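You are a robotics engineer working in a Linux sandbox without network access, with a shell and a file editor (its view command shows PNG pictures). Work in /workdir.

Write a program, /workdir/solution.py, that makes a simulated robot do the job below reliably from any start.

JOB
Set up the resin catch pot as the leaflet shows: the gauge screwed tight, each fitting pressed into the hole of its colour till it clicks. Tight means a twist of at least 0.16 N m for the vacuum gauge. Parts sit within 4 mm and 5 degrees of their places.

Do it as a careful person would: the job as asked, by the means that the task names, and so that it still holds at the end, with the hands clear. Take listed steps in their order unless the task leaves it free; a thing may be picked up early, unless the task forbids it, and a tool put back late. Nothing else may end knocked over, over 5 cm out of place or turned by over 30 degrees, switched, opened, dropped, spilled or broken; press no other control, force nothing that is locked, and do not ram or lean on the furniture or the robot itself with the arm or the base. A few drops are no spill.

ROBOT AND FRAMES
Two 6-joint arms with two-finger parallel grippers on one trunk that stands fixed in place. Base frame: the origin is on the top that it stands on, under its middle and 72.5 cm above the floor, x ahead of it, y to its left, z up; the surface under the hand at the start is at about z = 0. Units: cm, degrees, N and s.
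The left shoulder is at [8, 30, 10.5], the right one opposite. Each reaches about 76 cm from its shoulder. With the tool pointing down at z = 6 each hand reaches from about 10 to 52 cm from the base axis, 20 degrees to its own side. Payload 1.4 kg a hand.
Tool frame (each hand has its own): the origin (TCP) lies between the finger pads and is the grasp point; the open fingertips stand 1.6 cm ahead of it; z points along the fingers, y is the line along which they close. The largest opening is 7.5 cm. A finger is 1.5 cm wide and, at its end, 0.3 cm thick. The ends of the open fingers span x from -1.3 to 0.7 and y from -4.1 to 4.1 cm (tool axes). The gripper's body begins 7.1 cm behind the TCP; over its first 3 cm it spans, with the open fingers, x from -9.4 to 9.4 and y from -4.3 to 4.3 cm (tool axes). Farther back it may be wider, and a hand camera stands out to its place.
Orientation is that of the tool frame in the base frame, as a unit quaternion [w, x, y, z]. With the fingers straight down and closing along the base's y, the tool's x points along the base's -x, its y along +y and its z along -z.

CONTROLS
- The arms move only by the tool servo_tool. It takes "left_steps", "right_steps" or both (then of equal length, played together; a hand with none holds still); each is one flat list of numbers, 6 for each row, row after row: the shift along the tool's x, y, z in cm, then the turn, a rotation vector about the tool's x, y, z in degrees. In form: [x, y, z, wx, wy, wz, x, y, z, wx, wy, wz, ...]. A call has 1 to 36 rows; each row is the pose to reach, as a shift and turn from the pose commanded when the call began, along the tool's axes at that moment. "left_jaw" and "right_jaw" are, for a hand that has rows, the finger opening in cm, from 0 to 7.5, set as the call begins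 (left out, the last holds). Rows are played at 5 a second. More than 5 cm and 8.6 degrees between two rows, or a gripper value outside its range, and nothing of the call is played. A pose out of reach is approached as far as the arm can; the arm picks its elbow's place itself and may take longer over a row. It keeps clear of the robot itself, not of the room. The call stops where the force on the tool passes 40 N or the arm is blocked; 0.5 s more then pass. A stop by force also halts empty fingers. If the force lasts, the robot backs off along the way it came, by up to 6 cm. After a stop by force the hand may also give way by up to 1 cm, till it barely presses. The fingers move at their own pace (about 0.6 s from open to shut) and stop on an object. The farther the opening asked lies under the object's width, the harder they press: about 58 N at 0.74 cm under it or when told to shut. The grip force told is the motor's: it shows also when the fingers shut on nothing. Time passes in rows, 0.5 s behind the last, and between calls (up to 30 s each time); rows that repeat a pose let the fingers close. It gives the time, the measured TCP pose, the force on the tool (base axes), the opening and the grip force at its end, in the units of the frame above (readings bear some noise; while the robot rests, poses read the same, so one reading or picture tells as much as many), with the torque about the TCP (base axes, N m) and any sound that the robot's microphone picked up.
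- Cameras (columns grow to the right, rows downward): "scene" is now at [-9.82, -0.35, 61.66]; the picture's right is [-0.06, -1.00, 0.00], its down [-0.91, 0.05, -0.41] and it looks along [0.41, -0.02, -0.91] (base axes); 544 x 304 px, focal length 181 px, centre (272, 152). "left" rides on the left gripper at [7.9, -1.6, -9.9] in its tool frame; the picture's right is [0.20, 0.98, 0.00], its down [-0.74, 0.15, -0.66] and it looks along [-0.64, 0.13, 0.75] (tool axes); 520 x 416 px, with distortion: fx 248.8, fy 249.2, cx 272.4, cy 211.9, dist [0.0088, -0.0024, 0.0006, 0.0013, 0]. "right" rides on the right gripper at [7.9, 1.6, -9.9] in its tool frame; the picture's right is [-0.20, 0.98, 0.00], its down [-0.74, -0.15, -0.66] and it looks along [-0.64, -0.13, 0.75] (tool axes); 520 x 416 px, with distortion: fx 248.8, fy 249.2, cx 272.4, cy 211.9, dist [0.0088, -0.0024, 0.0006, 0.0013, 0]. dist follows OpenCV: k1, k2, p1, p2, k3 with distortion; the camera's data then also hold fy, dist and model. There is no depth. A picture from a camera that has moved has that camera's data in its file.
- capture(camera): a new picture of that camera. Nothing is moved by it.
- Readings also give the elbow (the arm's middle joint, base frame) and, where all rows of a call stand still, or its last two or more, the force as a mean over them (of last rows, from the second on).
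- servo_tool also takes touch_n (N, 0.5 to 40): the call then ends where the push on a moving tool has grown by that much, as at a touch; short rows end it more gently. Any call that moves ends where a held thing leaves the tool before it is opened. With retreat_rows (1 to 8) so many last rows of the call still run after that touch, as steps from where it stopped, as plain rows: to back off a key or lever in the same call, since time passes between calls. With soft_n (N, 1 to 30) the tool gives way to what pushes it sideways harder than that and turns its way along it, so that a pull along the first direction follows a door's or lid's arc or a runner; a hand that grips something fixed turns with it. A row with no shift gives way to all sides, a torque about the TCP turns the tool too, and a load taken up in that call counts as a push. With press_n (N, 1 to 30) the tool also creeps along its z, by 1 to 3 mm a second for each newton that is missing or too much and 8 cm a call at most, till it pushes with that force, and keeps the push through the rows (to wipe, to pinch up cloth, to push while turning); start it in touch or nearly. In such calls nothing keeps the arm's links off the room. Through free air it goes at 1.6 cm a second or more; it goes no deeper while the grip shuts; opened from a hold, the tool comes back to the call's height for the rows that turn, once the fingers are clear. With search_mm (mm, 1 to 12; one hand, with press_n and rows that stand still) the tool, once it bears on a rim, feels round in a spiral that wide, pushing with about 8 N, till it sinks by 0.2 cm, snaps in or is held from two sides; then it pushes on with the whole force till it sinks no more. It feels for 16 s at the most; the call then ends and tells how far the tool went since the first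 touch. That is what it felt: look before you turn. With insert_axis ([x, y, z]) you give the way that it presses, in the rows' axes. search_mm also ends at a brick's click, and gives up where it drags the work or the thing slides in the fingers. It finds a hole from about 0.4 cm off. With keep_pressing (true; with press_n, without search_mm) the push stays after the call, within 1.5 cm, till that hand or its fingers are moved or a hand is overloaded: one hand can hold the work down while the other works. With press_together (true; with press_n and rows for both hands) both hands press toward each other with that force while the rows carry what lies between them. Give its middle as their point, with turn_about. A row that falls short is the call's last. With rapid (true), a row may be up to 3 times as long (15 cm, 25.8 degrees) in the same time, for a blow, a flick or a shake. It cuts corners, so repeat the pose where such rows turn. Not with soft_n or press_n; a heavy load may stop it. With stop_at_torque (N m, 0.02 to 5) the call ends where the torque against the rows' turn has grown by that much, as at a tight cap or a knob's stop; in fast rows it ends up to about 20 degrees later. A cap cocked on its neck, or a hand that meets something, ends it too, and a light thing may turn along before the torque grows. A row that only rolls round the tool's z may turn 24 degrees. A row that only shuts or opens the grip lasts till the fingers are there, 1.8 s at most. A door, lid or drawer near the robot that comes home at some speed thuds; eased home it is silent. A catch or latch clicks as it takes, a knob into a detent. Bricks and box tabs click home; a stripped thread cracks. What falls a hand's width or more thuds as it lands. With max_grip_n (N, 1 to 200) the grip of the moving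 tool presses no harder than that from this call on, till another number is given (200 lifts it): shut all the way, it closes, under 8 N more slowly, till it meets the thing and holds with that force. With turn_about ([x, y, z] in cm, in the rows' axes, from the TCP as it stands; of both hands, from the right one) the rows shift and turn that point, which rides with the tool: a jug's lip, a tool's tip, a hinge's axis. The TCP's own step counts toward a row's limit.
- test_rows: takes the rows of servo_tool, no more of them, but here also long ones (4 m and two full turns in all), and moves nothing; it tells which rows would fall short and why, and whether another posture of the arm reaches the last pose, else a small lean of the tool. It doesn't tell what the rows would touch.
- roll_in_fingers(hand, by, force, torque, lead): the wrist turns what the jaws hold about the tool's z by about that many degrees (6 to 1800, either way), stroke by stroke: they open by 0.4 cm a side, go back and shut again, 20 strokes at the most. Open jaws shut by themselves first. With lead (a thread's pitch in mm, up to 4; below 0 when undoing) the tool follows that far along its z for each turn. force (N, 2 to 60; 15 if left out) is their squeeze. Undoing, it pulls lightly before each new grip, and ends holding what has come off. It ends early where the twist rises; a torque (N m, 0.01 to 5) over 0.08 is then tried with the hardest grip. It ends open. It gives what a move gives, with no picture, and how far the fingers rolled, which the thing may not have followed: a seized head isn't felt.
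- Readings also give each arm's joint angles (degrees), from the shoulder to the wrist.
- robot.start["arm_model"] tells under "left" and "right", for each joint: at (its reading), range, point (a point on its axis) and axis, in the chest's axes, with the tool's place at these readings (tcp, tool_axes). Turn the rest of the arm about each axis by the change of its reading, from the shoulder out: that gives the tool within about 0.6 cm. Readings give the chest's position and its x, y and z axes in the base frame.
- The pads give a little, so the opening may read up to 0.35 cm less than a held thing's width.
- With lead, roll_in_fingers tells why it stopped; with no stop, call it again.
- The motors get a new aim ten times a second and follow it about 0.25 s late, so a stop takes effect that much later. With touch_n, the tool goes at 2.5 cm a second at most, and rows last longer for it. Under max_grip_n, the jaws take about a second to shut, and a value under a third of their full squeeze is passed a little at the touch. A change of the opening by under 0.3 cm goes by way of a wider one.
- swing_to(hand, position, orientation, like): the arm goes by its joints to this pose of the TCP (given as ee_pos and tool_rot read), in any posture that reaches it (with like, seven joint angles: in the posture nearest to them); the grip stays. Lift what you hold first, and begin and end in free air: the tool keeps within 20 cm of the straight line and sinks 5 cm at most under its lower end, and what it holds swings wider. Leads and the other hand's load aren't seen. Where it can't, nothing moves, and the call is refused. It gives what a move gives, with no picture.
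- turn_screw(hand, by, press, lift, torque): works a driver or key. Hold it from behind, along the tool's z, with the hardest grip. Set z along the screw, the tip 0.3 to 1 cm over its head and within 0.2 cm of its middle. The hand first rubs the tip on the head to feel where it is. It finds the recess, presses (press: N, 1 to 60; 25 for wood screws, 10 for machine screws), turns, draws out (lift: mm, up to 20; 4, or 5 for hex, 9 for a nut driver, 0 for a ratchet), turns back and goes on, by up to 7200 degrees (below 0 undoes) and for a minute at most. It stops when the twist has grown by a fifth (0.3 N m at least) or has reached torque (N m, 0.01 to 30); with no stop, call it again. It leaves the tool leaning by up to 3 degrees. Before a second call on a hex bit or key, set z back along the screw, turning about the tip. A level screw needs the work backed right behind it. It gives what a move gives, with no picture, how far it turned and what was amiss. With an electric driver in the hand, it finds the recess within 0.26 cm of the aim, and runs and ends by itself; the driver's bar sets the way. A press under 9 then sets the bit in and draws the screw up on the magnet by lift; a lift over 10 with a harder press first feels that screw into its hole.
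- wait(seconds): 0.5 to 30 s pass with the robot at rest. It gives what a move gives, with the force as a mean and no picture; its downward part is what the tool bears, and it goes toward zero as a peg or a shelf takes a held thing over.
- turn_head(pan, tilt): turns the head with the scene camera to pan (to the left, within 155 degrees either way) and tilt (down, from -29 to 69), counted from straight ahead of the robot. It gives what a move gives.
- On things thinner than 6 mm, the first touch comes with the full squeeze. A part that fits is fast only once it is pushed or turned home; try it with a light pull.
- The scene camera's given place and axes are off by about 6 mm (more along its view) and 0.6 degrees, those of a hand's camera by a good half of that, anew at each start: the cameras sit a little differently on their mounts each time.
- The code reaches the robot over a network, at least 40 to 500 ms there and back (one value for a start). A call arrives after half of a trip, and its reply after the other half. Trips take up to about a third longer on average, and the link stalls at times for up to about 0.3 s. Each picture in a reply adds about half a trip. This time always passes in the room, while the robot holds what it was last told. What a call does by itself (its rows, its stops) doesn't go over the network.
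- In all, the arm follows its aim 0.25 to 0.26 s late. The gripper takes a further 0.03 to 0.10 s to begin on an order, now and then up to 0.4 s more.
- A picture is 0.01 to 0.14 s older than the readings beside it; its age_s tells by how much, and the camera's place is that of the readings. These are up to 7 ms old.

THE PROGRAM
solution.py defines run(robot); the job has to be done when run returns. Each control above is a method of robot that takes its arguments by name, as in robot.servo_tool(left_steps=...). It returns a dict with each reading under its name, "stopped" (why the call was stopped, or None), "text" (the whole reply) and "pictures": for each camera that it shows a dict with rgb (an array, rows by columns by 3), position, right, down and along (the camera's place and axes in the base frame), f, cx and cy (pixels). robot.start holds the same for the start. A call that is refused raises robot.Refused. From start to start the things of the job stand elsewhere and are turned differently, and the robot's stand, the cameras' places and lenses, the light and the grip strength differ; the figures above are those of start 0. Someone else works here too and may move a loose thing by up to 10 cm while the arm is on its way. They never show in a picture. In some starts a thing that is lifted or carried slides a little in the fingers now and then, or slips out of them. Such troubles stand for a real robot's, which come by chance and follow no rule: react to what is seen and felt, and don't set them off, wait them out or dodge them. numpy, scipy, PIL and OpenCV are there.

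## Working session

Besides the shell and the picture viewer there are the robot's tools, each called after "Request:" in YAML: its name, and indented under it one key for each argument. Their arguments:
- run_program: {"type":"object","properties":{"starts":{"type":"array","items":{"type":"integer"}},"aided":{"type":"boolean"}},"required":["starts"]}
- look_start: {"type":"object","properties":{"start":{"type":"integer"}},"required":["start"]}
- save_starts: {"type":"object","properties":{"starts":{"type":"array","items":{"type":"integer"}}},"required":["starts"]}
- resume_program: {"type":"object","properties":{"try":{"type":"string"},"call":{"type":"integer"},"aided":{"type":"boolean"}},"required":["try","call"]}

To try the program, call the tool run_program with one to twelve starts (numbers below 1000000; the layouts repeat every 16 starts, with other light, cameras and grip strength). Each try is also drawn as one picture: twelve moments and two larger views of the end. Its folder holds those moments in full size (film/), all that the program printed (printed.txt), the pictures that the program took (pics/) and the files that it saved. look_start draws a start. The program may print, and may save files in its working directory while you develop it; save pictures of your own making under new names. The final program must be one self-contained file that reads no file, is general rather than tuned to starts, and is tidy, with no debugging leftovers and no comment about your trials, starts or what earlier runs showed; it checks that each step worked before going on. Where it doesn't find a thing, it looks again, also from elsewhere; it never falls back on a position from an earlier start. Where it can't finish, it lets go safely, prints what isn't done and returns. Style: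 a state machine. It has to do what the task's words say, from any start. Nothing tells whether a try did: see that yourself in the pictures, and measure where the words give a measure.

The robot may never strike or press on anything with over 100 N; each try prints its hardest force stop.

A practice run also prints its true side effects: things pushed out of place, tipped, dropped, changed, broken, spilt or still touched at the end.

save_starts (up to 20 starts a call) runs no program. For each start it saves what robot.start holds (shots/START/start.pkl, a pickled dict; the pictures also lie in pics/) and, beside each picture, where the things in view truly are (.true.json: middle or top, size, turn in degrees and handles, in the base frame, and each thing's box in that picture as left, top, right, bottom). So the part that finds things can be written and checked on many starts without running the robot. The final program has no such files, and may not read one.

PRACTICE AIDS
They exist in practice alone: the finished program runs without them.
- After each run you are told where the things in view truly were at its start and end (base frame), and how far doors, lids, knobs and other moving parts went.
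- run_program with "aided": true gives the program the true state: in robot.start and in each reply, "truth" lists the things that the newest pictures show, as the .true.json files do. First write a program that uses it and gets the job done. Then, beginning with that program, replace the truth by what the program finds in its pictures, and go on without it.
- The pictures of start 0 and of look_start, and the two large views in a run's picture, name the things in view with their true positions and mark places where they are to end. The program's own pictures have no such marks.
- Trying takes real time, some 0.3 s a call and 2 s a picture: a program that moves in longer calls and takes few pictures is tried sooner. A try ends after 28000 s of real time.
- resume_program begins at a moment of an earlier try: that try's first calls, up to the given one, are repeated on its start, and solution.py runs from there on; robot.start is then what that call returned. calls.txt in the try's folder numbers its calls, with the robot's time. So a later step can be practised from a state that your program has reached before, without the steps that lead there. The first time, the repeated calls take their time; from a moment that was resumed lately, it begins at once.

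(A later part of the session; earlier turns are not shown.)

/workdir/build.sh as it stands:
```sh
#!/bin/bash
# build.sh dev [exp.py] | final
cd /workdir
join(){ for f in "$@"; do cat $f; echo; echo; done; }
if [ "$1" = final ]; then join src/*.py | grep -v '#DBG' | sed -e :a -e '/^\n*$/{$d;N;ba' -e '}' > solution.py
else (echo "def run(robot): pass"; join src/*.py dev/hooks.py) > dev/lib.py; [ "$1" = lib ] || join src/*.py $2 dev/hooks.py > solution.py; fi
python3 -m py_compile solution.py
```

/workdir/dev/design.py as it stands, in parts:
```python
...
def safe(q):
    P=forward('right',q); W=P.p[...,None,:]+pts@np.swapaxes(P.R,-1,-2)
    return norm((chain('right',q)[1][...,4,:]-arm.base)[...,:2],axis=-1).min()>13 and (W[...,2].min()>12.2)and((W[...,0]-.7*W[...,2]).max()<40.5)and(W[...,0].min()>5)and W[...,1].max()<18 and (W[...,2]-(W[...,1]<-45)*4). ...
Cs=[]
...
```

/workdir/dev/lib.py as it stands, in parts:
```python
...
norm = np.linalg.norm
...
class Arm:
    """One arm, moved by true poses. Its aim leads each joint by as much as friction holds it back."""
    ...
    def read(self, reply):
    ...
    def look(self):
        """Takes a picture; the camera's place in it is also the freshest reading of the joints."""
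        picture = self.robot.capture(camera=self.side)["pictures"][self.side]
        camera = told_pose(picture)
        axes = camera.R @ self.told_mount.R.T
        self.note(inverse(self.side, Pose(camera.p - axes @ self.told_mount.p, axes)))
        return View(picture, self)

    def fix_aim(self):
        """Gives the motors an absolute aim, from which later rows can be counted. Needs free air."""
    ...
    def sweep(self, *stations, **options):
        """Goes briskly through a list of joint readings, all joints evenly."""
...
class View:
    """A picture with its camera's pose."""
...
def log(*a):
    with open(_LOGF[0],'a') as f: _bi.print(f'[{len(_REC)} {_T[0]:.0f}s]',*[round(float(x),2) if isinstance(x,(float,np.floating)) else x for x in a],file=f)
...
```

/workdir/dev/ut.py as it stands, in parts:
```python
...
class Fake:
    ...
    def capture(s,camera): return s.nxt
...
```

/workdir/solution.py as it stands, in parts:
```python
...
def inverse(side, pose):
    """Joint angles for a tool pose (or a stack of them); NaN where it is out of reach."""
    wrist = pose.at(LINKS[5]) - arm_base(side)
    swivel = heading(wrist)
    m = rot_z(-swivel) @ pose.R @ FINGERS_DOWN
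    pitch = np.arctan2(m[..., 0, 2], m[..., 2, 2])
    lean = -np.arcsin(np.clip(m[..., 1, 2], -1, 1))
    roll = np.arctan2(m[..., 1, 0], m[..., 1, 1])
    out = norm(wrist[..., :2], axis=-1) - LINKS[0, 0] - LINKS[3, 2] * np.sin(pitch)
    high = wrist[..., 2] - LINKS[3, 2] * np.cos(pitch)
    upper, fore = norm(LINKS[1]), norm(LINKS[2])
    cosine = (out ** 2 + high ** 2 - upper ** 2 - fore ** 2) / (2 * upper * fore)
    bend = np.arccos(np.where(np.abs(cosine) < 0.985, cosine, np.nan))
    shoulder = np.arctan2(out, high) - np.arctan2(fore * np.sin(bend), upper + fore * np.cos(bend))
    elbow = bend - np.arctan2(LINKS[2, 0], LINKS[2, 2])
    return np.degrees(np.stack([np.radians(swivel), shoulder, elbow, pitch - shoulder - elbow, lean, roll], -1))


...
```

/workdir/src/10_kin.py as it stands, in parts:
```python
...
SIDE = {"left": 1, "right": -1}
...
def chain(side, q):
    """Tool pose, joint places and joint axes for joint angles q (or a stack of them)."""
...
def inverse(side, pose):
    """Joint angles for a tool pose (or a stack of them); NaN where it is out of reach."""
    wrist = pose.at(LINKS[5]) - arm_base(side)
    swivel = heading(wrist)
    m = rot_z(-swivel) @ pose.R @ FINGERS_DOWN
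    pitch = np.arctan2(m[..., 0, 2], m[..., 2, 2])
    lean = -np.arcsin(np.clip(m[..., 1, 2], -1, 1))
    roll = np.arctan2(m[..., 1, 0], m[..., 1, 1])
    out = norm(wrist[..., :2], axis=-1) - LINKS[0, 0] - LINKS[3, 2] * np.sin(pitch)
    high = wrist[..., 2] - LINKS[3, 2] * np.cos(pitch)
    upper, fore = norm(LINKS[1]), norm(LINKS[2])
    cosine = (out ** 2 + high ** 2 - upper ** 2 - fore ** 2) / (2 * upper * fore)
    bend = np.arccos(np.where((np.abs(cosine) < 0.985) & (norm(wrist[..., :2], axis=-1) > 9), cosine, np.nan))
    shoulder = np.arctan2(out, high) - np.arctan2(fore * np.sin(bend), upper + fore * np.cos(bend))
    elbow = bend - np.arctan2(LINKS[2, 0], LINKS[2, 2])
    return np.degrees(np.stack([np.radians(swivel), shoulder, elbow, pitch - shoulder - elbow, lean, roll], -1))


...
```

View /workdir/runs/008_start9/film.png

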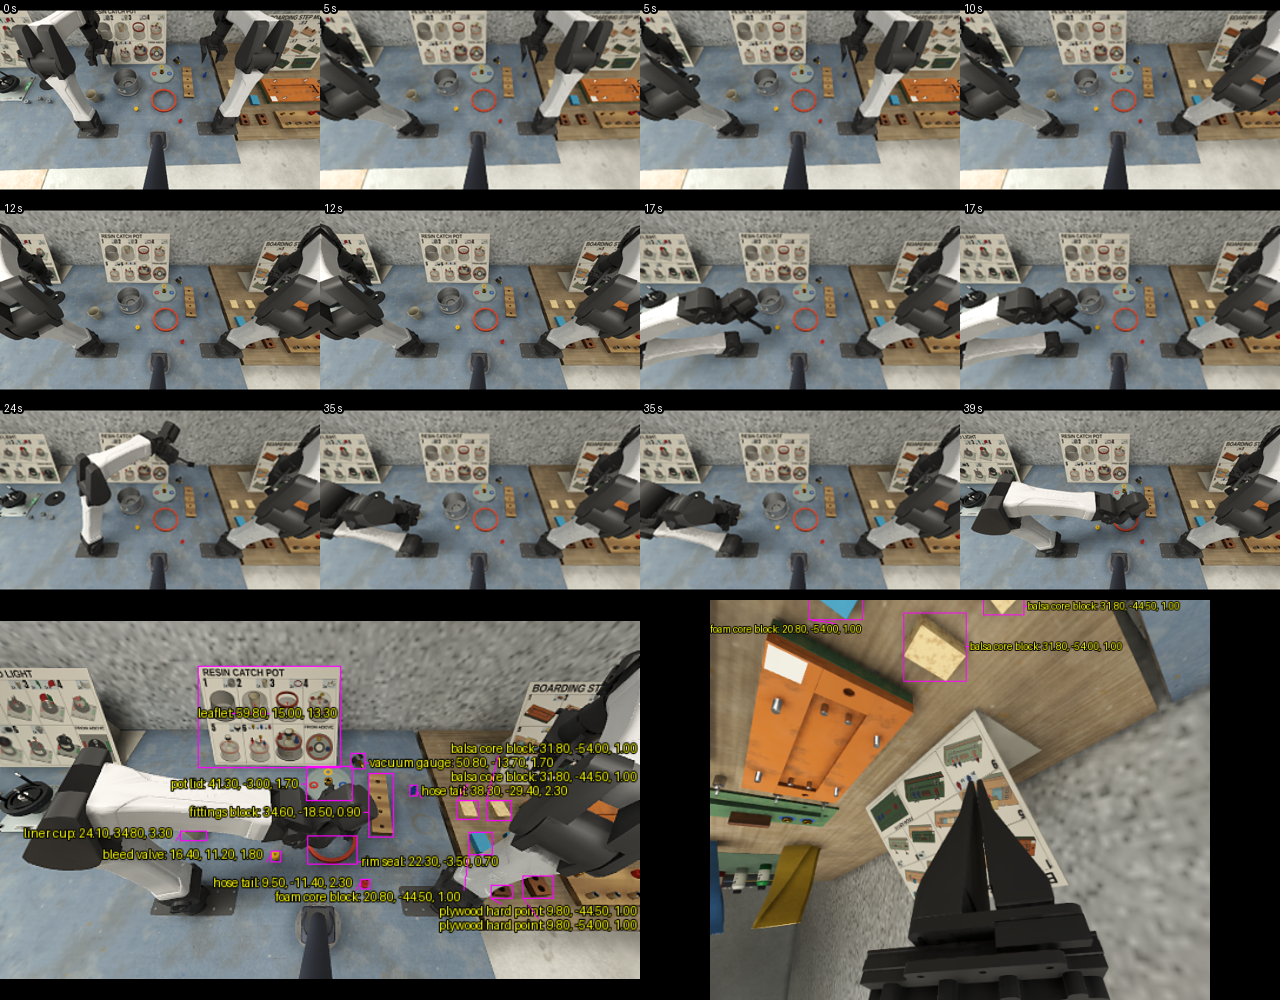

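```bash
cd /workdir
python3 - <<'E'
s=open('src/10_kin.py').read()
s=s.replace('''    bend = np.arccos(np.where(np.abs(cosine) < 0.985, cosine, np.nan))
''','''    bend = np.arccos(np.where((np.abs(cosine) < 0.985) & (norm(wrist[..., :2], axis=-1) > 9), cosine, np.nan))
''')
open('src/10_kin.py','w').write(s)
s=open('dev/design.py').read()
s=s.replace("    return (W[...,2].min()>12.2)and","    return norm((chain('right',q)[1][...,4,:]-arm.base)[...,:2],axis=-1).min()>13 and (W[...,2].min()>12.2)and")
open('dev/design.py','w').write(s)
E
./build.sh lib; cd dev; (python3 design.py 0 > /tmp/d0 &  python3 design.py 1 > /tmp/d1; wait); cat /tmp/d0 /tmp/d1
```

```text
(np.float64(46.9089728248629), np.float64(-0.015136660089490255))
690.4 [-37.  -4.  -3. -18.   1.   2.] [  2.  -5.   3. -23.  -1.  -2.]
[[-35, -37, 42, -37, 35, -57], [-25, 11, -7, -11, 21, -72], [53, -22, 25, -9, -17, -85], [51, -4, 21, -8, 21, -58], [51, 32, -53, -11, -18, -72], [84, -9, 24, -54, -22, -6], [102, -31, 36, -20, -44, 23], [45, 34, -47, -18, 27, 80], [38, 36, -37, -24, 24, 92], [-20, 15, -7, -6, 9, 83], [-9, -37, 22, -27, -13, 57]]
[[ 28.79  40.22  18.02  11.03  37.45  15.34  15.57  39.51  45.56  35.99  26.27]
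 [-30.62 -35.07 -15.17  -8.78   7.     3.36 -13.53   8.73   4.4  -42.74 -40.64]
 [ 18.12  19.26  15.2   14.45  25.76  15.41  18.37  22.62  16.25  14.06  25.19]]
                       2222333343333333
                       2233333444444333
    44454334344433333334443433454444444
    55545534344454444454443435545554443
    45445565344565646565443565544544222
    45555566544456767654445665555543333
    55556677455556787655554776655555432
    56666556445676646676544655666656532
    55555666455666545666554666555554422
    44554444444455444554444444455444332
    33   444542454444454245444   334432
           43345444444454334       2221
(np.float64(47.009796747079875), np.float64(-0.018118991607772302))
716.5999999999999 [-37.  -4.  -3. -18.   1.   2.] [  2.  -5.   3. -23.  -1.  -2.]
[[-41, -38, 38, -36, 32, 96], [-33, 1, 8, -8, 19, 88], [55, 46, -63, -10, -7, 74], [61, 0, 14, -58, 17, 78], [84, -21, 21, -7, -29, 44], [94, -32, 29, -34, -30, 18], [50, 27, -46, -11, -22, -86], [63, 10, 8, -31, 30, -48], [43, 31, -30, -41, -18, -89], [-17, 15, -7, -8, 10, -73], [-46, -17, 9, -7, 33, -46]]
[[ 27.93  29.34  41.04  26.5   18.39  13.97  37.97  11.23  47.56  39.27  28.2 ]
 [-42.3  -43.66   9.19   8.52 -14.82  -7.86   4.74   4.83   7.45 -32.82 -36.13]
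 [ 18.3   14.44  20.35  18.49  20.45  20.78  26.33  14.32  19.83  15.49  25.35]]
                       3333222222222222
                       4343222343333333
    44443233335554444455533332344444333
    44444333335656555656533333444444544
    55544533445676666676544335445555554
    45565644444455646554444446565544432
    55566664555655545556555466665555432
    55667665555553343355555566766555442
    55555565445542353245544565555554322
    34444655543444444444345556444433222
    33   344444454545454444443   332222
           43334455555443334       2222
```

```bash
cd /workdir && cat > dev/e2.py <<'E'
PARKED = np.array([-37, -4, -3, -18, 0, 0])
SURVEY = np.array([[-35, -37, 42, -37, 35, -57], [-25, 11, -7, -11, 21, -72], [53, -22, 25, -9, -17, -85], [51, -4, 21, -8, 21, -58], [51, 32, -53, -11, -18, -72], [84, -9, 24, -54, -22, -6], [102, -31, 36, -20, -44, 23], [45, 34, -47, -18, 27, 80], [38, 36, -37, -24, 24, 92], [-20, 15, -7, -6, 9, 83], [-9, -37, 22, -27, -13, 57]])
def run(robot):
    arms=[Arm(robot,s) for s in SIDE]
    for a in arms:
        a.sweep(np.array([0,-5,3,-23,0,0.]),jaw=0.3); a.fix_aim()
    for a in arms:
        for q in SURVEY*a.mirror:
            a.sweep(q); q0=a.q; a.look(); log('err',q0-q,a.q-q0,a.lag.T.ravel())
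        a.sweep(PARKED*a.mirror)
    robot.turn_head(pan=0,tilt=55); views=[View(robot.capture(camera='scene')['pictures']['scene'])]
E
./build.sh dev dev/e2.py
```

```text
(no output)
```

Request:
run_program:
  starts: [0,1,2,3,5,7,9,10,12,13,14,15]
  aided: true

```text
start 0: the program ran to its end; ended at 96 s after 52 calls; force stops 0; side effects: none; picture: runs/009_start0/film.png
truly, at the start (base frame, cm): catch pot middle [25.8, 16.4, 4.3], turned -88.0 degrees; liner cup middle [40.8, 11.1, 3.3], turned -144.0 degrees; rim seal middle [19.7, -2.7, 0.7], turned 24.0 degrees; pot lid middle [40.5, -2.1, 1.7], turned -88.0 degrees; vacuum gauge middle [34.7, -28.4, 2.4], turned -71.0 degrees; hose tail middle [47.7, -17.2, 2.3], turned -96.0 degrees; hose tail middle [13.3, -20.9, 2.3], turned -79.0 degrees; bleed valve middle [55.1, -21.6, 1.8], turned 9.0 degrees; fittings block middle [31.8, -17.5, 0.9], turned -90.0 degrees; balsa core block middle [31.8, -44.5, 1.0], turned -93.0 degrees; leaflet middle [59.5, 13.0, 13.3], turned -90.0 degrees; foam core block middle [20.8, -54.0, 1.0], turned -95.0 degrees; plywood hard point middle [9.8, -44.5, 1.0], turned -94.0 degrees; cover nut middle [22.8, 60.0, 1.2], turned -90.0 degrees; light cover middle [36.8, 66.0, 1.0], turned -90.0 degrees; plywood hard point middle [9.8, -54.0, 1.0], turned -86.0 degrees
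truly, at the end (base frame, cm): catch pot middle [25.8, 16.4, 4.3], turned -88.0 degrees; liner cup middle [40.8, 11.1, 3.3], turned -144.0 degrees; rim seal middle [19.7, -2.7, 0.7], turned 24.0 degrees; pot lid middle [40.5, -2.1, 1.7], turned -88.0 degrees; vacuum gauge middle [34.7, -28.4, 2.4], turned -71.0 degrees; hose tail middle [47.7, -17.2, 2.3], turned -96.0 degrees; hose tail middle [13.3, -20.9, 2.3], turned -79.0 degrees; bleed valve middle [55.1, -21.6, 1.8], turned 9.0 degrees; balsa core block middle [31.8, -44.5, 1.0], turned -93.0 degrees; balsa core block middle [31.8, -54.0, 1.0], turned -87.0 degrees; foam core block middle [20.8, -44.5, 1.0], turned -85.0 degrees; foam core block middle [20.8, -54.0, 1.0], turned -95.0 degrees; plywood hard point middle [9.8, -44.5, 1.0], turned -94.0 degrees; light cover middle [36.8, 66.0, 1.0], turned -90.0 degrees; plywood hard point middle [9.8, -54.0, 1.0], turned -86.0 degrees; fittings block middle [31.8, -17.5, 0.9], turned -90.0 degrees

start 1: the program ran to its end; ended at 92 s after 52 calls; force stops 0; side effects: none; picture: runs/009_start1/film.png
truly, at the start (base frame, cm): catch pot middle [39.8, 15.9, 4.3], turned -175.0 degrees; liner cup middle [15.7, 12.5, 3.3], turned -42.0 degrees; rim seal middle [16.1, -7.1, 0.7], turned 133.0 degrees; pot lid middle [45.4, -1.5, 1.7], turned -90.0 degrees; vacuum gauge middle [51.2, -30.9, 2.4], turned -155.0 degrees; hose tail middle [50.4, -14.6, 2.3], turned 155.0 degrees; hose tail middle [55.7, -22.4, 2.3], turned -44.0 degrees; bleed valve middle [17.5, -24.5, 1.8], turned -166.0 degrees; fittings block middle [36.8, -22.5, 0.9], turned -90.0 degrees; balsa core block middle [36.8, -49.5, 1.0], turned -93.0 degrees;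 foam core block middle [25.8, -49.5, 1.0], turned -85.0 degrees; leaflet middle [64.5, 8.0, 13.3], turned -90.0 degrees; balsa core block middle [36.8, -59.0, 1.0], turned -87.0 degrees; light cover middle [41.8, 61.0, 1.0], turned -90.0 degrees; plywood hard point middle [14.8, -49.5, 1.0], turned -94.0 degrees; foam core block middle [25.8, -59.0, 1.0], turned -95.0 degrees
truly, at the end (base frame, cm): catch pot middle [39.8, 15.9, 4.3], turned -175.0 degrees; liner cup middle [15.7, 12.5, 3.3], turned -42.0 degrees; rim seal middle [16.1, -7.1, 0.7], turned 133.0 degrees; pot lid middle [45.4, -1.5, 1.7], turned -90.0 degrees; vacuum gauge middle [51.2, -30.9, 2.4], turned -155.0 degrees; hose tail middle [50.4, -14.6, 2.3], turned 155.0 degrees; hose tail middle [55.7, -22.4, 2.3], turned -44.0 degrees; bleed valve middle [17.5, -24.5, 1.8], turned -166.0 degrees; foam core block middle [25.8, -49.5, 1.0], turned -85.0 degrees; balsa core block middle [36.8, -49.5, 1.0], turned -93.0 degrees; cover nut middle [27.8, 55.0, 1.2], turned -90.0 degrees; foam core block middle [25.8, -59.0, 1.0], turned -95.0 degrees; balsa core block middle [36.8, -59.0, 1.0], turned -87.0 degrees; light cover middle [41.8, 61.0, 1.0], turned -90.0 degrees; plywood hard point middle [14.8, -59.0, 1.0], turned -86.0 degrees; fittings block middle [36.8, -22.5, 0.9], turned -90.0 degrees

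start 2: the program ran to its end; ended at 91 s after 52 calls; force stops 0; side effects: none; picture: runs/009_start2/film.png
truly, at the start (base frame, cm): catch pot middle [18.5, 12.8, 4.3], turned -28.0 degrees; liner cup middle [35.6, 20.0, 3.3], turned 106.0 degrees; rim seal middle [17.5, -10.5, 0.7], turned 155.0 degrees; pot lid middle [46.3, -18.0, 1.7], turned -90.0 degrees; vacuum gauge middle [24.0, -26.2, 2.4], turned 74.0 degrees; hose tail middle [30.6, -41.5, 1.0], turned 178.0 degrees; hose tail middle [51.6, -34.0, 2.3], turned -172.0 degrees; bleed valve middle [46.1, -3.8, 1.8], turned -178.0 degrees; fittings block middle [35.9, -33.8, 0.9], turned -91.0 degrees; cover nut middle [27.8, 45.0, 1.2], turned -90.0 degrees; light cover middle [41.8, 51.0, 1.0], turned -90.0 degrees; cover nut middle [27.8, 57.0, 1.2], turned -90.0 degrees; balsa core block middle [36.8, -59.5, 1.0], turned -93.0 degrees; foam core block middle [25.8, -59.5, 1.0], turned -85.0 degrees; leaflet middle [64.5, -2.0, 13.3], turned -90.0 degrees; plywood hard point middle [14.8, -59.5, 1.0], turned -94.0 degrees
truly, at the end (base frame, cm): catch pot middle [18.5, 12.8, 4.3], turned -28.0 degrees; liner cup middle [35.6, 20.0, 3.3], turned 106.0 degrees; rim seal middle [17.5, -10.5, 0.7], turned 155.0 degrees; pot lid middle [46.3, -18.0, 1.7], turned -90.0 degrees; vacuum gauge middle [24.0, -26.2, 2.4], turned 74.0 degrees; hose tail middle [30.6, -41.5, 1.0], turned 178.0 degrees; hose tail middle [51.6, -34.0, 2.3], turned -172.0 degrees; bleed valve middle [46.1, -3.8, 1.8], turned -178.0 degrees; cover nut middle [29.8, 51.0, 1.2], turned -90.0 degrees; cover nut middle [27.8, 45.0, 1.2], turned -90.0 degrees; foam core block middle [25.8, -59.5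, 1.0], turned -85.0 degrees; balsa core block middle [36.8, -59.5, 1.0], turned -93.0 degrees; fittings block middle [35.9, -33.8, 0.9], turned -91.0 degrees; light cover middle [41.8, 51.0, 1.0], turned -90.0 degrees; plywood hard point middle [14.8, -59.5, 1.0], turned -94.0 degrees; foam core block middle [25.8, -69.0, 1.0], turned -95.0 degrees

start 3: the program ran to its end; ended at 88 s after 52 calls; force stops 0; side effects: none; picture: runs/009_start3/film.png
truly, at the start (base frame, cm): catch pot middle [37.6, 19.4, 4.3], turned -1.0 degrees; liner cup middle [13.0, 15.6, 3.3], turned 43.0 degrees; rim seal middle [29.2, -5.2, 0.7], turned -93.0 degrees; pot lid middle [46.3, -3.0, 1.7], turned -90.0 degrees; vacuum gauge middle [62.2, -20.3, 2.4], turned 71.0 degrees; hose tail middle [49.7, 12.6, 2.3], turned -38.0 degrees; hose tail middle [9.9, 5.0, 2.3], turned -3.0 degrees; bleed valve middle [36.9, -31.5, 1.8], turned -3.0 degrees; fittings block middle [36.8, -17.5, 0.9], turned -90.0 degrees; balsa core block middle [36.8, -44.5, 1.0], turned -93.0 degrees; foam core block middle [25.8, -44.5, 1.0], turned -85.0 degrees; balsa core block middle [36.8, -54.0, 1.0], turned -87.0 degrees; leaflet middle [65.3, 11.7, 13.3], turned -90.0 degrees; foam core block middle [25.8, -54.0, 1.0], turned -95.0 degrees; plywood hard point middle [14.8, -44.5, 1.0], turned -94.0 degrees; cover nut middle [27.8, 60.0, 1.2], turned -90.0 degrees
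truly, at the end (base frame, cm): catch pot middle [29.7, 22.5, 4.3], turned -1.0 degrees; liner cup middle [13.0, 15.6, 3.3], turned 43.0 degrees; rim seal middle [29.2, -5.2, 0.7], turned -93.0 degrees; pot lid middle [46.3, -3.0, 1.7], turned -90.0 degrees; vacuum gauge middle [62.2, -20.3, 2.4], turned 71.0 degrees; hose tail middle [49.7, 12.6, 2.3], turned -38.0 degrees; hose tail middle [9.9, 5.0, 2.3], turned -3.0 degrees; bleed valve middle [36.9, -31.5, 1.8], turned -3.0 degrees; foam core block middle [25.8, -44.5, 1.0], turned -85.0 degrees; balsa core block middle [36.8, -44.5, 1.0], turned -93.0 degrees; foam core block middle [25.8, -54.0, 1.0], turned -95.0 degrees; balsa core block middle [36.8, -54.0, 1.0], turned -87.0 degrees; plywood hard point middle [14.8, -54.0, 1.0], turned -86.0 degrees; light cover middle [41.8, 66.0, 1.0], turned -90.0 degrees; fittings block middle [36.8, -17.5, 0.9], turned -90.0 degrees; leaflet middle [56.7, -79.0, 13.3], turned -90.0 degrees

start 5: the program ran to its end; ended at 93 s after 52 calls; force stops 0; side effects: none; picture: runs/009_start5/film.png
truly, at the start (base frame, cm): catch pot middle [41.8, 7.5, 4.3], turned 87.0 degrees; liner cup middle [27.2, 3.6, 3.3], turned -79.0 degrees; rim seal middle [20.6, -10.0, 0.7], turned 88.0 degrees; pot lid middle [44.4, -12.2, 1.7], turned -95.0 degrees; vacuum gauge middle [58.1, -29.3, 2.4], turned 155.0 degrees; hose tail middle [50.8, -26.3, 2.3], turned 59.0 degrees; hose tail middle [25.9, 12.1, 2.3], turned -116.0 degrees; bleed valve middle [29.9, -34.2, 1.8], turned -113.0 degrees; fittings block middle [36.8, -27.5, 0.9], turned -90.0 degrees; balsa core block middle [36.8, -54.5, 1.0], turned -93.0 degrees; light cover middle [41.8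, 56.0, 1.0], turned -90.0 degrees; foam core block middle [25.8, -54.5, 1.0], turned -85.0 degrees; leaflet middle [64.6, 7.1, 13.3], turned -90.0 degrees; cover nut middle [27.8, 62.0, 1.2], turned -90.0 degrees; balsa core block middle [36.8, -64.0, 1.0], turned -87.0 degrees; plywood hard point middle [14.8, -54.5, 1.0], turned -94.0 degrees
truly, at the end (base frame, cm): catch pot middle [41.8, 7.5, 4.3], turned 87.0 degrees; liner cup middle [27.2, 3.6, 3.3], turned -79.0 degrees; rim seal middle [20.6, -10.0, 0.7], turned 88.0 degrees; pot lid middle [44.4, -12.2, 1.7], turned -95.0 degrees; vacuum gauge middle [58.1, -29.3, 2.4], turned 155.0 degrees; hose tail middle [50.8, -26.3, 2.3], turned 59.0 degrees; hose tail middle [25.9, 12.1, 2.3], turned -116.0 degrees; bleed valve middle [29.9, -34.2, 1.8], turned -113.0 degrees; cover nut middle [27.8, 50.0, 1.2], turned -90.0 degrees; cover nut middle [29.8, 56.0, 1.2], turned -90.0 degrees; foam core block middle [25.8, -54.5, 1.0], turned -85.0 degrees; balsa core block middle [36.8, -54.5, 1.0], turned -93.0 degrees; light cover middle [41.8, 56.0, 1.0], turned -90.0 degrees; plywood hard point middle [14.8, -54.5, 1.0], turned -94.0 degrees; foam core block middle [25.8, -64.0, 1.0], turned -95.0 degrees; balsa core block middle [36.8, -64.0, 1.0], turned -87.0 degrees

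start 7: the program ran to its end; ended at 85 s after 52 calls; force stops 0; side effects: none; picture: runs/009_start7/film.png
truly, at the start (base frame, cm): catch pot middle [37.5, 15.8, 4.3], turned -110.0 degrees; liner cup middle [33.1, 34.0, 3.3], turned 36.0 degrees; rim seal middle [20.5, -3.7, 0.7], turned -82.0 degrees; pot lid middle [41.3, -3.0, 1.7], turned -90.0 degrees; vacuum gauge middle [25.9, -28.1, 2.4], turned 79.0 degrees; hose tail middle [18.4, 9.4, 2.3], turned -50.0 degrees; hose tail middle [46.7, -16.6, 2.3], turned -52.0 degrees; bleed valve middle [7.9, -12.2, 1.8], turned -91.0 degrees; fittings block middle [31.8, -17.5, 0.9], turned -90.0 degrees; balsa core block middle [31.8, -44.5, 1.0], turned -93.0 degrees; leaflet middle [59.5, 13.0, 13.3], turned -90.0 degrees; balsa core block middle [31.8, -54.0, 1.0], turned -87.0 degrees; foam core block middle [20.8, -54.0, 1.0], turned -95.0 degrees; plywood hard point middle [9.8, -44.5, 1.0], turned -94.0 degrees; cover nut middle [22.8, 60.0, 1.2], turned -90.0 degrees; light cover middle [36.8, 66.0, 1.0], turned -90.0 degrees
truly, at the end (base frame, cm): catch pot middle [37.5, 15.8, 4.3], turned -110.0 degrees; liner cup middle [33.1, 34.0, 3.3], turned 36.0 degrees; rim seal middle [20.5, -3.7, 0.7], turned -82.0 degrees; pot lid middle [41.3, -3.0, 1.7], turned -90.0 degrees; vacuum gauge middle [25.9, -28.1, 2.4], turned 79.0 degrees; hose tail middle [18.4, 9.4, 2.3], turned -50.0 degrees; hose tail middle [46.7, -16.6, 2.3], turned -52.0 degrees; bleed valve middle [7.9, -12.2, 1.8], turned -91.0 degrees; balsa core block middle [31.8, -44.5, 1.0], turned -93.0 degrees; balsa core block middle [31.8, -54.0, 1.0], turned -87.0 degrees; foam core block middle [20.8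, -44.5, 1.0], turned -85.0 degrees; foam core block middle [20.8, -54.0, 1.0], turned -95.0 degrees; light cover middle [36.8, 66.0, 1.0], turned -90.0 degrees; plywood hard point middle [9.8, -44.5, 1.0], turned -94.0 degrees; plywood hard point middle [9.8, -54.0, 1.0], turned -86.0 degrees; fittings block middle [31.8, -17.5, 0.9], turned -90.0 degrees

start 9: the program ran to its end; ended at 83 s after 52 calls; force stops 0; side effects: none; picture: runs/009_start9/film.png
truly, at the start (base frame, cm): catch pot middle [32.8, 17.3, 4.3], turned -127.0 degrees; liner cup middle [24.1, 34.8, 3.3], turned -157.0 degrees; rim seal middle [22.3, -3.5, 0.7], turned -95.0 degrees; pot lid middle [41.3, -3.0, 1.7], turned -90.0 degrees; vacuum gauge middle [50.8, -13.7, 1.7], turned -31.0 degrees; hose tail middle [9.5, -11.4, 2.3], turned -19.0 degrees; hose tail middle [38.3, -29.4, 2.3], turned -135.0 degrees; bleed valve middle [16.4, 11.2, 1.8], turned 124.0 degrees; fittings block middle [34.6, -18.5, 0.9], turned -93.0 degrees; balsa core block middle [31.8, -44.5, 1.0], turned -93.0 degrees; leaflet middle [59.8, 15.0, 13.3], turned -91.0 degrees; foam core block middle [20.8, -54.0, 1.0], turned -95.0 degrees; plywood hard point middle [9.8, -44.5, 1.0], turned -94.0 degrees; cover nut middle [22.8, 60.0, 1.2], turned -90.0 degrees; light cover middle [36.8, 66.0, 1.0], turned -90.0 degrees; plywood hard point middle [9.8, -54.0, 1.0], turned -86.0 degrees
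truly, at the end (base frame, cm): catch pot middle [32.8, 17.3, 4.3], turned -127.0 degrees; liner cup middle [24.1, 34.8, 3.3], turned -157.0 degrees; rim seal middle [22.3, -3.5, 0.7], turned -95.0 degrees; pot lid middle [41.3, -3.0, 1.7], turned -90.0 degrees; vacuum gauge middle [50.8, -13.7, 1.7], turned -31.0 degrees; hose tail middle [9.5, -11.4, 2.3], turned -19.0 degrees; hose tail middle [38.3, -29.4, 2.3], turned -135.0 degrees; bleed valve middle [16.4, 11.2, 1.8], turned 124.0 degrees; balsa core block middle [31.8, -44.5, 1.0], turned -93.0 degrees; balsa core block middle [31.8, -54.0, 1.0], turned -87.0 degrees; foam core block middle [20.8, -44.5, 1.0], turned -85.0 degrees; foam core block middle [20.8, -54.0, 1.0], turned -95.0 degrees; light cover middle [36.8, 66.0, 1.0], turned -90.0 degrees; plywood hard point middle [9.8, -44.5, 1.0], turned -94.0 degrees; plywood hard point middle [9.8, -54.0, 1.0], turned -86.0 degrees; fittings block middle [34.6, -18.5, 0.9], turned -93.0 degrees

start 10: the program ran to its end; ended at 84 s after 52 calls; force stops 0; side effects: none; picture: runs/009_start10/film.png
truly, at the start (base frame, cm): catch pot middle [30.7, 13.2, 4.3], turned -125.0 degrees; liner cup middle [47.0, 19.5, 3.3], turned -14.0 degrees; rim seal middle [28.0, -6.8, 0.7], turned -90.0 degrees; pot lid middle [46.3, -8.0, 1.7], turned -90.0 degrees; vacuum gauge middle [61.3, -22.6, 2.4], turned 84.0 degrees; hose tail middle [13.9, -7.6, 2.3], turned -142.0 degrees; bleed valve middle [25.2, -20.2, 1.8], turned 23.0 degrees; fittings block middle [41.7, -27.4, 0.9], turned -68.0 degrees; balsa core block middle [36.8, -49.5, 1.0], turned -93.0 degrees; foam core block middle [25.8, -49.5, 1.0], turned -85.0 degrees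; cover nut middle [27.8, 55.0, 1.2], turned -90.0 degrees; leaflet middle [64.5, 8.0, 13.3], turned -90.0 degrees; balsa core block middle [36.8, -59.0, 1.0], turned -87.0 degrees; light cover middle [41.8, 61.0, 1.0], turned -90.0 degrees; plywood hard point middle [14.8, -49.5, 1.0], turned -94.0 degrees; cover nut middle [29.8, 61.0, 1.2], turned -90.0 degrees
truly, at the end (base frame, cm): catch pot middle [30.7, 13.2, 4.3], turned -125.0 degrees; liner cup middle [47.0, 19.5, 3.3], turned -14.0 degrees; rim seal middle [28.0, -6.8, 0.7], turned -90.0 degrees; pot lid middle [46.3, -8.0, 1.7], turned -90.0 degrees; vacuum gauge middle [61.3, -22.6, 2.4], turned 84.0 degrees; hose tail middle [25.8, -30.3, 2.3], turned -42.0 degrees; hose tail middle [13.9, -7.6, 2.3], turned -142.0 degrees; bleed valve middle [25.2, -20.2, 1.8], turned 23.0 degrees; foam core block middle [25.8, -49.5, 1.0], turned -85.0 degrees; balsa core block middle [36.8, -49.5, 1.0], turned -93.0 degrees; foam core block middle [25.8, -59.0, 1.0], turned -95.0 degrees; balsa core block middle [36.8, -59.0, 1.0], turned -87.0 degrees; plywood hard point middle [14.8, -59.0, 1.0], turned -86.0 degrees; light cover middle [41.8, 61.0, 1.0], turned -90.0 degrees; fittings block middle [41.7, -27.4, 0.9], turned -68.0 degrees

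start 12: the program ran to its end; ended at 82 s after 52 calls; force stops 0; side effects: none; picture: runs/009_start12/film.png
truly, at the start (base frame, cm): catch pot middle [38.1, 24.3, 4.3], turned 93.0 degrees; liner cup middle [21.0, 18.0, 3.3], turned -70.0 degrees; rim seal middle [22.6, -2.8, 0.7], turned -98.0 degrees; pot lid middle [46.3, -8.0, 1.7], turned -90.0 degrees; vacuum gauge middle [29.2, -31.6, 2.4], turned 152.0 degrees; hose tail middle [54.4, -29.3, 2.3], turned -91.0 degrees; hose tail middle [39.0, 7.4, 2.3], turned 2.0 degrees; bleed valve middle [35.2, -13.5, 1.8], turned 81.0 degrees; fittings block middle [36.8, -22.5, 0.9], turned -90.0 degrees; balsa core block middle [36.8, -49.5, 1.0], turned -93.0 degrees; foam core block middle [25.8, -49.5, 1.0], turned -85.0 degrees; balsa core block middle [36.8, -59.0, 1.0], turned -87.0 degrees; leaflet middle [64.5, 8.0, 13.3], turned -90.0 degrees; light cover middle [41.8, 61.0, 1.0], turned -90.0 degrees; plywood hard point middle [14.8, -49.5, 1.0], turned -94.0 degrees; foam core block middle [25.8, -59.0, 1.0], turned -95.0 degrees
truly, at the end (base frame, cm): catch pot middle [38.1, 24.3, 4.3], turned 93.0 degrees; liner cup middle [21.0, 18.0, 3.3], turned -70.0 degrees; rim seal middle [22.6, -2.8, 0.7], turned -98.0 degrees; pot lid middle [46.3, -8.0, 1.7], turned -90.0 degrees; vacuum gauge middle [29.2, -31.6, 2.4], turned 152.0 degrees; hose tail middle [54.4, -29.3, 2.3], turned -91.0 degrees; hose tail middle [39.0, 7.4, 2.3], turned 2.0 degrees; bleed valve middle [35.2, -13.5, 1.8], turned 81.0 degrees; foam core block middle [25.8, -49.5, 1.0], turned -85.0 degrees; balsa core block middle [36.8, -49.5, 1.0], turned -93.0 degrees; cover nut middle [27.8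, 55.0, 1.2], turned -90.0 degrees; foam core block middle [25.8, -59.0, 1.0], turned -95.0 degrees; balsa core block middle [36.8, -59.0, 1.0], turned -87.0 degrees; light cover middle [41.8, 61.0, 1.0], turned -90.0 degrees; plywood hard point middle [14.8, -59.0, 1.0], turned -86.0 degrees; fittings block middle [36.8, -22.5, 0.9], turned -90.0 degrees

start 13: the program ran to its end; ended at 97 s after 52 calls; force stops 0; side effects: none; picture: runs/009_start13/film.png
truly, at the start (base frame, cm): catch pot middle [36.8, 22.6, 4.3], turned 18.0 degrees; liner cup middle [18.2, 14.1, 3.3], turned -119.0 degrees; rim seal middle [18.6, -8.5, 0.7], turned -104.0 degrees; pot lid middle [38.6, -1.4, 1.7], turned -87.0 degrees; vacuum gauge middle [56.1, -13.5, 1.6], turned 26.0 degrees; hose tail middle [43.2, -31.2, 2.3], turned 140.0 degrees; hose tail middle [32.0, -22.1, 2.3], turned -159.0 degrees; bleed valve middle [37.6, -26.2, 1.8], turned -136.0 degrees; fittings block middle [42.7, -14.7, 0.9], turned -88.0 degrees; balsa core block middle [31.8, -44.5, 1.0], turned -93.0 degrees; leaflet middle [58.7, 12.9, 13.3], turned -91.0 degrees; foam core block middle [20.8, -54.0, 1.0], turned -95.0 degrees; plywood hard point middle [9.8, -44.5, 1.0], turned -94.0 degrees; cover nut middle [22.8, 60.0, 1.2], turned -90.0 degrees; light cover middle [36.8, 66.0, 1.0], turned -90.0 degrees; plywood hard point middle [9.8, -54.0, 1.0], turned -86.0 degrees
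truly, at the end (base frame, cm): catch pot middle [36.8, 22.6, 4.3], turned 18.0 degrees; liner cup middle [18.2, 14.1, 3.3], turned -119.0 degrees; rim seal middle [18.6, -8.5, 0.7], turned -104.0 degrees; pot lid middle [38.6, -1.4, 1.7], turned -87.0 degrees; vacuum gauge middle [56.1, -13.5, 1.6], turned 26.0 degrees; hose tail middle [43.2, -31.2, 2.3], turned 140.0 degrees; hose tail middle [32.0, -22.1, 2.3], turned -159.0 degrees; bleed valve middle [37.6, -26.2, 1.8], turned -136.0 degrees; balsa core block middle [31.8, -44.5, 1.0], turned -93.0 degrees; balsa core block middle [31.8, -54.0, 1.0], turned -87.0 degrees; foam core block middle [20.8, -44.5, 1.0], turned -85.0 degrees; foam core block middle [20.8, -54.0, 1.0], turned -95.0 degrees; light cover middle [36.8, 66.0, 1.0], turned -90.0 degrees; plywood hard point middle [9.8, -44.5, 1.0], turned -94.0 degrees; plywood hard point middle [9.8, -54.0, 1.0], turned -86.0 degrees; leaflet middle [51.7, -79.0, 13.3], turned -90.0 degrees

start 14: the program ran to its end; ended at 86 s after 52 calls; force stops 0; side effects: none; picture: runs/009_start14/film.png
truly, at the start (base frame, cm): catch pot middle [28.0, 13.6, 4.3], turned -7.0 degrees; liner cup middle [45.3, 30.2, 3.3], turned -136.0 degrees; rim seal middle [23.4, -6.0, 0.7], turned -14.0 degrees; pot lid middle [44.0, -5.2, 1.7], turned -96.0 degrees; vacuum gauge middle [26.6, -26.6, 2.4], turned 75.0 degrees; hose tail middle [38.1, -35.5, 1.0], turned 166.0 degrees; hose tail middle [25.4, -18.3, 2.3], turned 172.0 degrees; bleed valve middle [42.8, -19.0, 1.8], turned -92.0 degrees; fittings block middle [39.3, -27.7, 0.9], turned -102.0 degrees; balsa core block middle [36.8, -49.5, 1.0], turned -93.0 degrees; foam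 core block middle [25.8, -49.5, 1.0], turned -85.0 degrees; cover nut middle [27.8, 55.0, 1.2], turned -90.0 degrees; balsa core block middle [36.8, -59.0, 1.0], turned -87.0 degrees; leaflet middle [64.4, 6.2, 13.3], turned -90.0 degrees; light cover middle [41.8, 61.0, 1.0], turned -90.0 degrees; plywood hard point middle [14.8, -49.5, 1.0], turned -94.0 degrees
truly, at the end (base frame, cm): catch pot middle [28.0, 13.6, 4.3], turned -7.0 degrees; liner cup middle [45.3, 30.2, 3.3], turned -136.0 degrees; rim seal middle [23.4, -6.0, 0.7], turned -14.0 degrees; pot lid middle [44.0, -5.2, 1.7], turned -96.0 degrees; vacuum gauge middle [26.6, -26.6, 2.4], turned 75.0 degrees; hose tail middle [38.1, -35.5, 1.0], turned 166.0 degrees; hose tail middle [25.4, -18.3, 2.3], turned 172.0 degrees; bleed valve middle [42.8, -19.0, 1.8], turned -92.0 degrees; foam core block middle [25.8, -49.5, 1.0], turned -85.0 degrees; balsa core block middle [36.8, -49.5, 1.0], turned -93.0 degrees; cover nut middle [27.8, 55.0, 1.2], turned -90.0 degrees; foam core block middle [25.8, -59.0, 1.0], turned -95.0 degrees; balsa core block middle [36.8, -59.0, 1.0], turned -87.0 degrees; plywood hard point middle [14.8, -59.0, 1.0], turned -86.0 degrees; light cover middle [41.8, 61.0, 1.0], turned -90.0 degrees; fittings block middle [39.3, -27.7, 0.9], turned -102.0 degrees

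start 15: the program ran to its end; ended at 97 s after 52 calls; force stops 0; side effects: none; picture: runs/009_start15/film.png
truly, at the start (base frame, cm): catch pot middle [26.8, 26.6, 4.3], turned -30.0 degrees; liner cup middle [26.5, 10.7, 3.3], turned -99.0 degrees; rim seal middle [29.8, -18.0, 0.7], turned -90.0 degrees; pot lid middle [46.2, -19.6, 1.7], turned -90.0 degrees; vacuum gauge middle [23.3, -36.1, 2.4], turned -165.0 degrees; hose tail middle [58.6, -38.7, 2.3], turned -93.0 degrees; hose tail middle [23.8, -6.7, 2.3], turned -95.0 degrees; bleed valve middle [39.8, -45.9, 1.8], turned 20.0 degrees; fittings block middle [35.2, -33.1, 0.9], turned -90.0 degrees; cover nut middle [27.8, 45.0, 1.2], turned -90.0 degrees; light cover middle [41.8, 51.0, 1.0], turned -90.0 degrees; cover nut middle [27.8, 57.0, 1.2], turned -90.0 degrees; balsa core block middle [36.8, -59.5, 1.0], turned -93.0 degrees; foam core block middle [25.8, -59.5, 1.0], turned -85.0 degrees; leaflet middle [64.5, -2.0, 13.3], turned -90.0 degrees; plywood hard point middle [14.8, -59.5, 1.0], turned -94.0 degrees
truly, at the end (base frame, cm): catch pot middle [26.8, 26.6, 4.3], turned -30.0 degrees; liner cup middle [26.5, 10.7, 3.3], turned -99.0 degrees; rim seal middle [29.8, -18.0, 0.7], turned -90.0 degrees; pot lid middle [46.2, -19.6, 1.7], turned -90.0 degrees; vacuum gauge middle [23.3, -36.1, 2.4], turned -165.0 degrees; hose tail middle [58.6, -38.7, 2.3], turned -93.0 degrees; hose tail middle [23.8, -6.7, 2.3], turned -95.0 degrees; bleed valve middle [39.8, -45.9, 1.8], turned 20.0 degrees; cover nut middle [29.8, 51.0, 1.2], turned -90.0 degrees; cover nut middle [27.8, 45.0, 1.2], turned -90.0 degrees; foam core block middle [25.8, -59.5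, 1.0], turned -85.0 degrees; balsa core block middle [36.8, -59.5, 1.0], turned -93.0 degrees; light cover middle [41.8, 51.0, 1.0], turned -90.0 degrees; fittings block middle [35.2, -33.1, 0.9], turned -90.0 degrees; plywood hard point middle [14.8, -59.5, 1.0], turned -94.0 degrees; foam core block middle [25.8, -69.0, 1.0], turned -95.0 degrees
```

```bash
cd /workdir; ls runs; cat $(ls -d runs/*_start0 | tail -1)/log.txt
```

```text
002_start1
003_start0
004_start0
004_start16
005_start1002
005_start5007
005_start9
006_start0
008_start0
008_start10
008_start2
008_start9
009_start0
009_start1
009_start10
009_start12
009_start13
009_start14
009_start15
009_start2
009_start3
009_start5
009_start7
009_start9
[6 10s] err [-0.4  -0.12 -0.51  0.3   0.39  0.4 ] [ 0.57  0.19 -0.17  0.37 -0.3  -0.51] [ 0.1   0.28  0.34 -0.28 -0.19  0.08  0.41  1.07  0.84  1.35  0.92  0.73]
[8 13s] err [-0.1   0.24  1.17 -0.79 -0.32  0.2 ] [ 0.25  0.21 -0.22  0.41  0.07 -0.3 ] [ 0.17  0.1  -0.52  0.3   0.05 -0.1   0.39  1.01  1.12  1.55  0.99  0.73]
[10 17s] err [ 0.09 -0.24 -0.22  0.64 -0.01  0.09] [ 0.12  0.06 -0.03  0.07  0.08 -0.1 ] [ 0.09  0.31 -0.32 -0.31  0.06 -0.19  0.39  0.99  1.15  1.53  0.99  0.72]
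[12 20s] err [ 0.11  0.4  -0.47  1.02  0.21 -0.01] [ 0.06  0.11 -0.01 -0.05 -0.03 -0.19] [ 0.02  0.03  0.01 -1.24 -0.09 -0.19  0.36  0.88  1.02  1.5   1.05  0.72]
[14 24s] err [-0.14 -0.04 -0.5  -1.85 -0.28 -0.39] [-0.03  0.   -0.16  0.22  0.11  0.29] [0.14 0.07 0.48 0.29 0.16 0.16 0.35 0.88 1.   1.2  1.08 0.76]
[16 28s] err [0.5  0.33 0.98 0.06 0.1  0.1 ] [-0.35 -0.09  0.08 -0.09  0.24  0.06] [-0.34 -0.22 -0.36  0.23  0.07  0.07  0.36  0.92  0.88  1.2   1.07  0.77]
[18 32s] err [-0.17 -0.35 -0.1  -0.26  0.12  0.09] [-0.88  0.09  0.06  0.37  0.34  0.82] [-0.18  0.09 -0.27  0.39 -0.04 -0.01  0.36  0.91  0.89  1.29  1.07  0.78]
[20 36s] err [-0.11 -0.58  0.41  0.3   0.1   0.  ] [-0.06 -0.8   1.3  -0.62 -0.25 -0.06] [-0.09  0.59 -0.63  0.11 -0.12 -0.01  0.37  0.98  0.94  1.28  1.09  0.78]
[22 38s] err [-0.08 -0.15 -0.23  0.39  0.1   0.1 ] [-0.01 -0.74  1.27 -0.66 -0.15 -0.06] [-0.04  0.69 -0.5  -0.1  -0.18 -0.08  0.38  0.99  1.04  1.45  1.04  0.78]
[24 42s] err [-0.09  0.58  0.47 -0.21 -0.09  0.1 ] [ 0.03 -0.23  0.21  0.03 -0.13  0.03] [ 0.05  0.24 -0.94  0.09 -0.09 -0.15  0.38  1.11  1.03  1.46  1.04  0.76]
[26 46s] err [-0.21 -0.29 -0.91  0.18  0.3   0.1 ] [-0.16 -0.33  0.21  0.04  0.1   0.06] [ 0.2   0.51 -0.08 -0.06 -0.37 -0.24  0.33  1.1   1.05  1.48  1.03  0.75]
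[29 54s] err [ 0.64 -0.16 -0.13 -0.16 -0.68 -0.32] [ 0.17  0.12 -0.32  0.03 -0.2  -0.26] [-0.24  0.15  0.15  0.18  0.18  0.01  0.4   1.1   0.86  1.34  1.    0.77]
[31 57s] err [-0.56 -0.02  0.92  0.23  0.27  0.31] [ 0.06  0.29 -0.39  0.26 -0.12 -0.11] [ 0.17  0.17 -0.53  0.01 -0.02 -0.27  0.54  1.1   1.08  1.29  1.06  0.78]
[33 61s] err [ 0.26 -0.24 -0.45  0.51 -0.14 -0.2 ] [-0.09  0.12 -0.07 -0.02 -0.11  0.08] [-0.08  0.38 -0.13 -0.47  0.11 -0.08  0.53  1.08  1.13  1.27  1.05  0.77]
[35 64s] err [ 0.19  0.61 -0.21 -0.01 -0.1  -0.5 ] [ 0.02 -0.02 -0.09  0.13  0.1  -0.03] [-0.21 -0.05  0.01 -0.46  0.18  0.25  0.59  0.91  1.07  1.27  1.08  0.93]
[37 68s] err [-0.47 -0.35 -0.28 -0.62  0.11 -0.  ] [-0.01  0.31 -0.59  0.33 -0.09 -0.06] [0.24 0.28 0.28 0.05 0.08 0.25 0.57 0.93 1.06 1.17 1.09 0.93]
[39 72s] err [ 0.17  0.79  0.42 -0.18  0.19  0.6 ] [ 0.01 -0.1   0.12 -0.05  0.    0.06] [ 0.09 -0.4  -0.08  0.22 -0.1  -0.28  0.55  1.02  1.01  1.17  1.1   0.86]
[41 76s] err [ 0.27 -0.88  0.26 -0.14 -0.14 -0.28] [-0.07 -0.24  0.1   0.4   0.11  0.28] [-0.15  0.39 -0.31  0.31  0.03 -0.02  0.54  0.99  1.    1.22  1.09  0.87]
[43 79s] err [-0.41  1.15 -2.88  1.76 -0.   -0.01] [-0.04 -0.07  0.15 -0.    0.08  0.19] [ 0.2  -0.6   2.18 -1.37  0.03 -0.01  0.49  0.85  0.64  1.16  1.09  0.87]
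[45 82s] err [ 0.11 -0.57  1.9  -1.12 -0.3   0.  ] [-0.09  0.07 -0.05  0.1   0.01  0.2 ] [ 0.13 -0.19  1.16 -0.76  0.19 -0.01  0.49  0.88  0.26  0.7   0.96  0.87]
[47 86s] err [-0.28  0.5   0.96 -1.34  0.21  0.11] [-0.08  0.    0.02  0.04 -0.06  0.08] [ 0.39 -0.58  0.27  0.46 -0.01 -0.09  0.49  0.98  0.26  0.78  0.97  0.9 ]
[49 90s] err [ 0.29 -1.35 -0.09  0.86  0.19 -0.09] [-0.25  0.04  0.09 -0.28  0.11  0.18] [ 0.18  0.68  0.35 -0.28 -0.19 -0.01  0.41  0.94  0.26  0.88  0.98  0.9 ]
```

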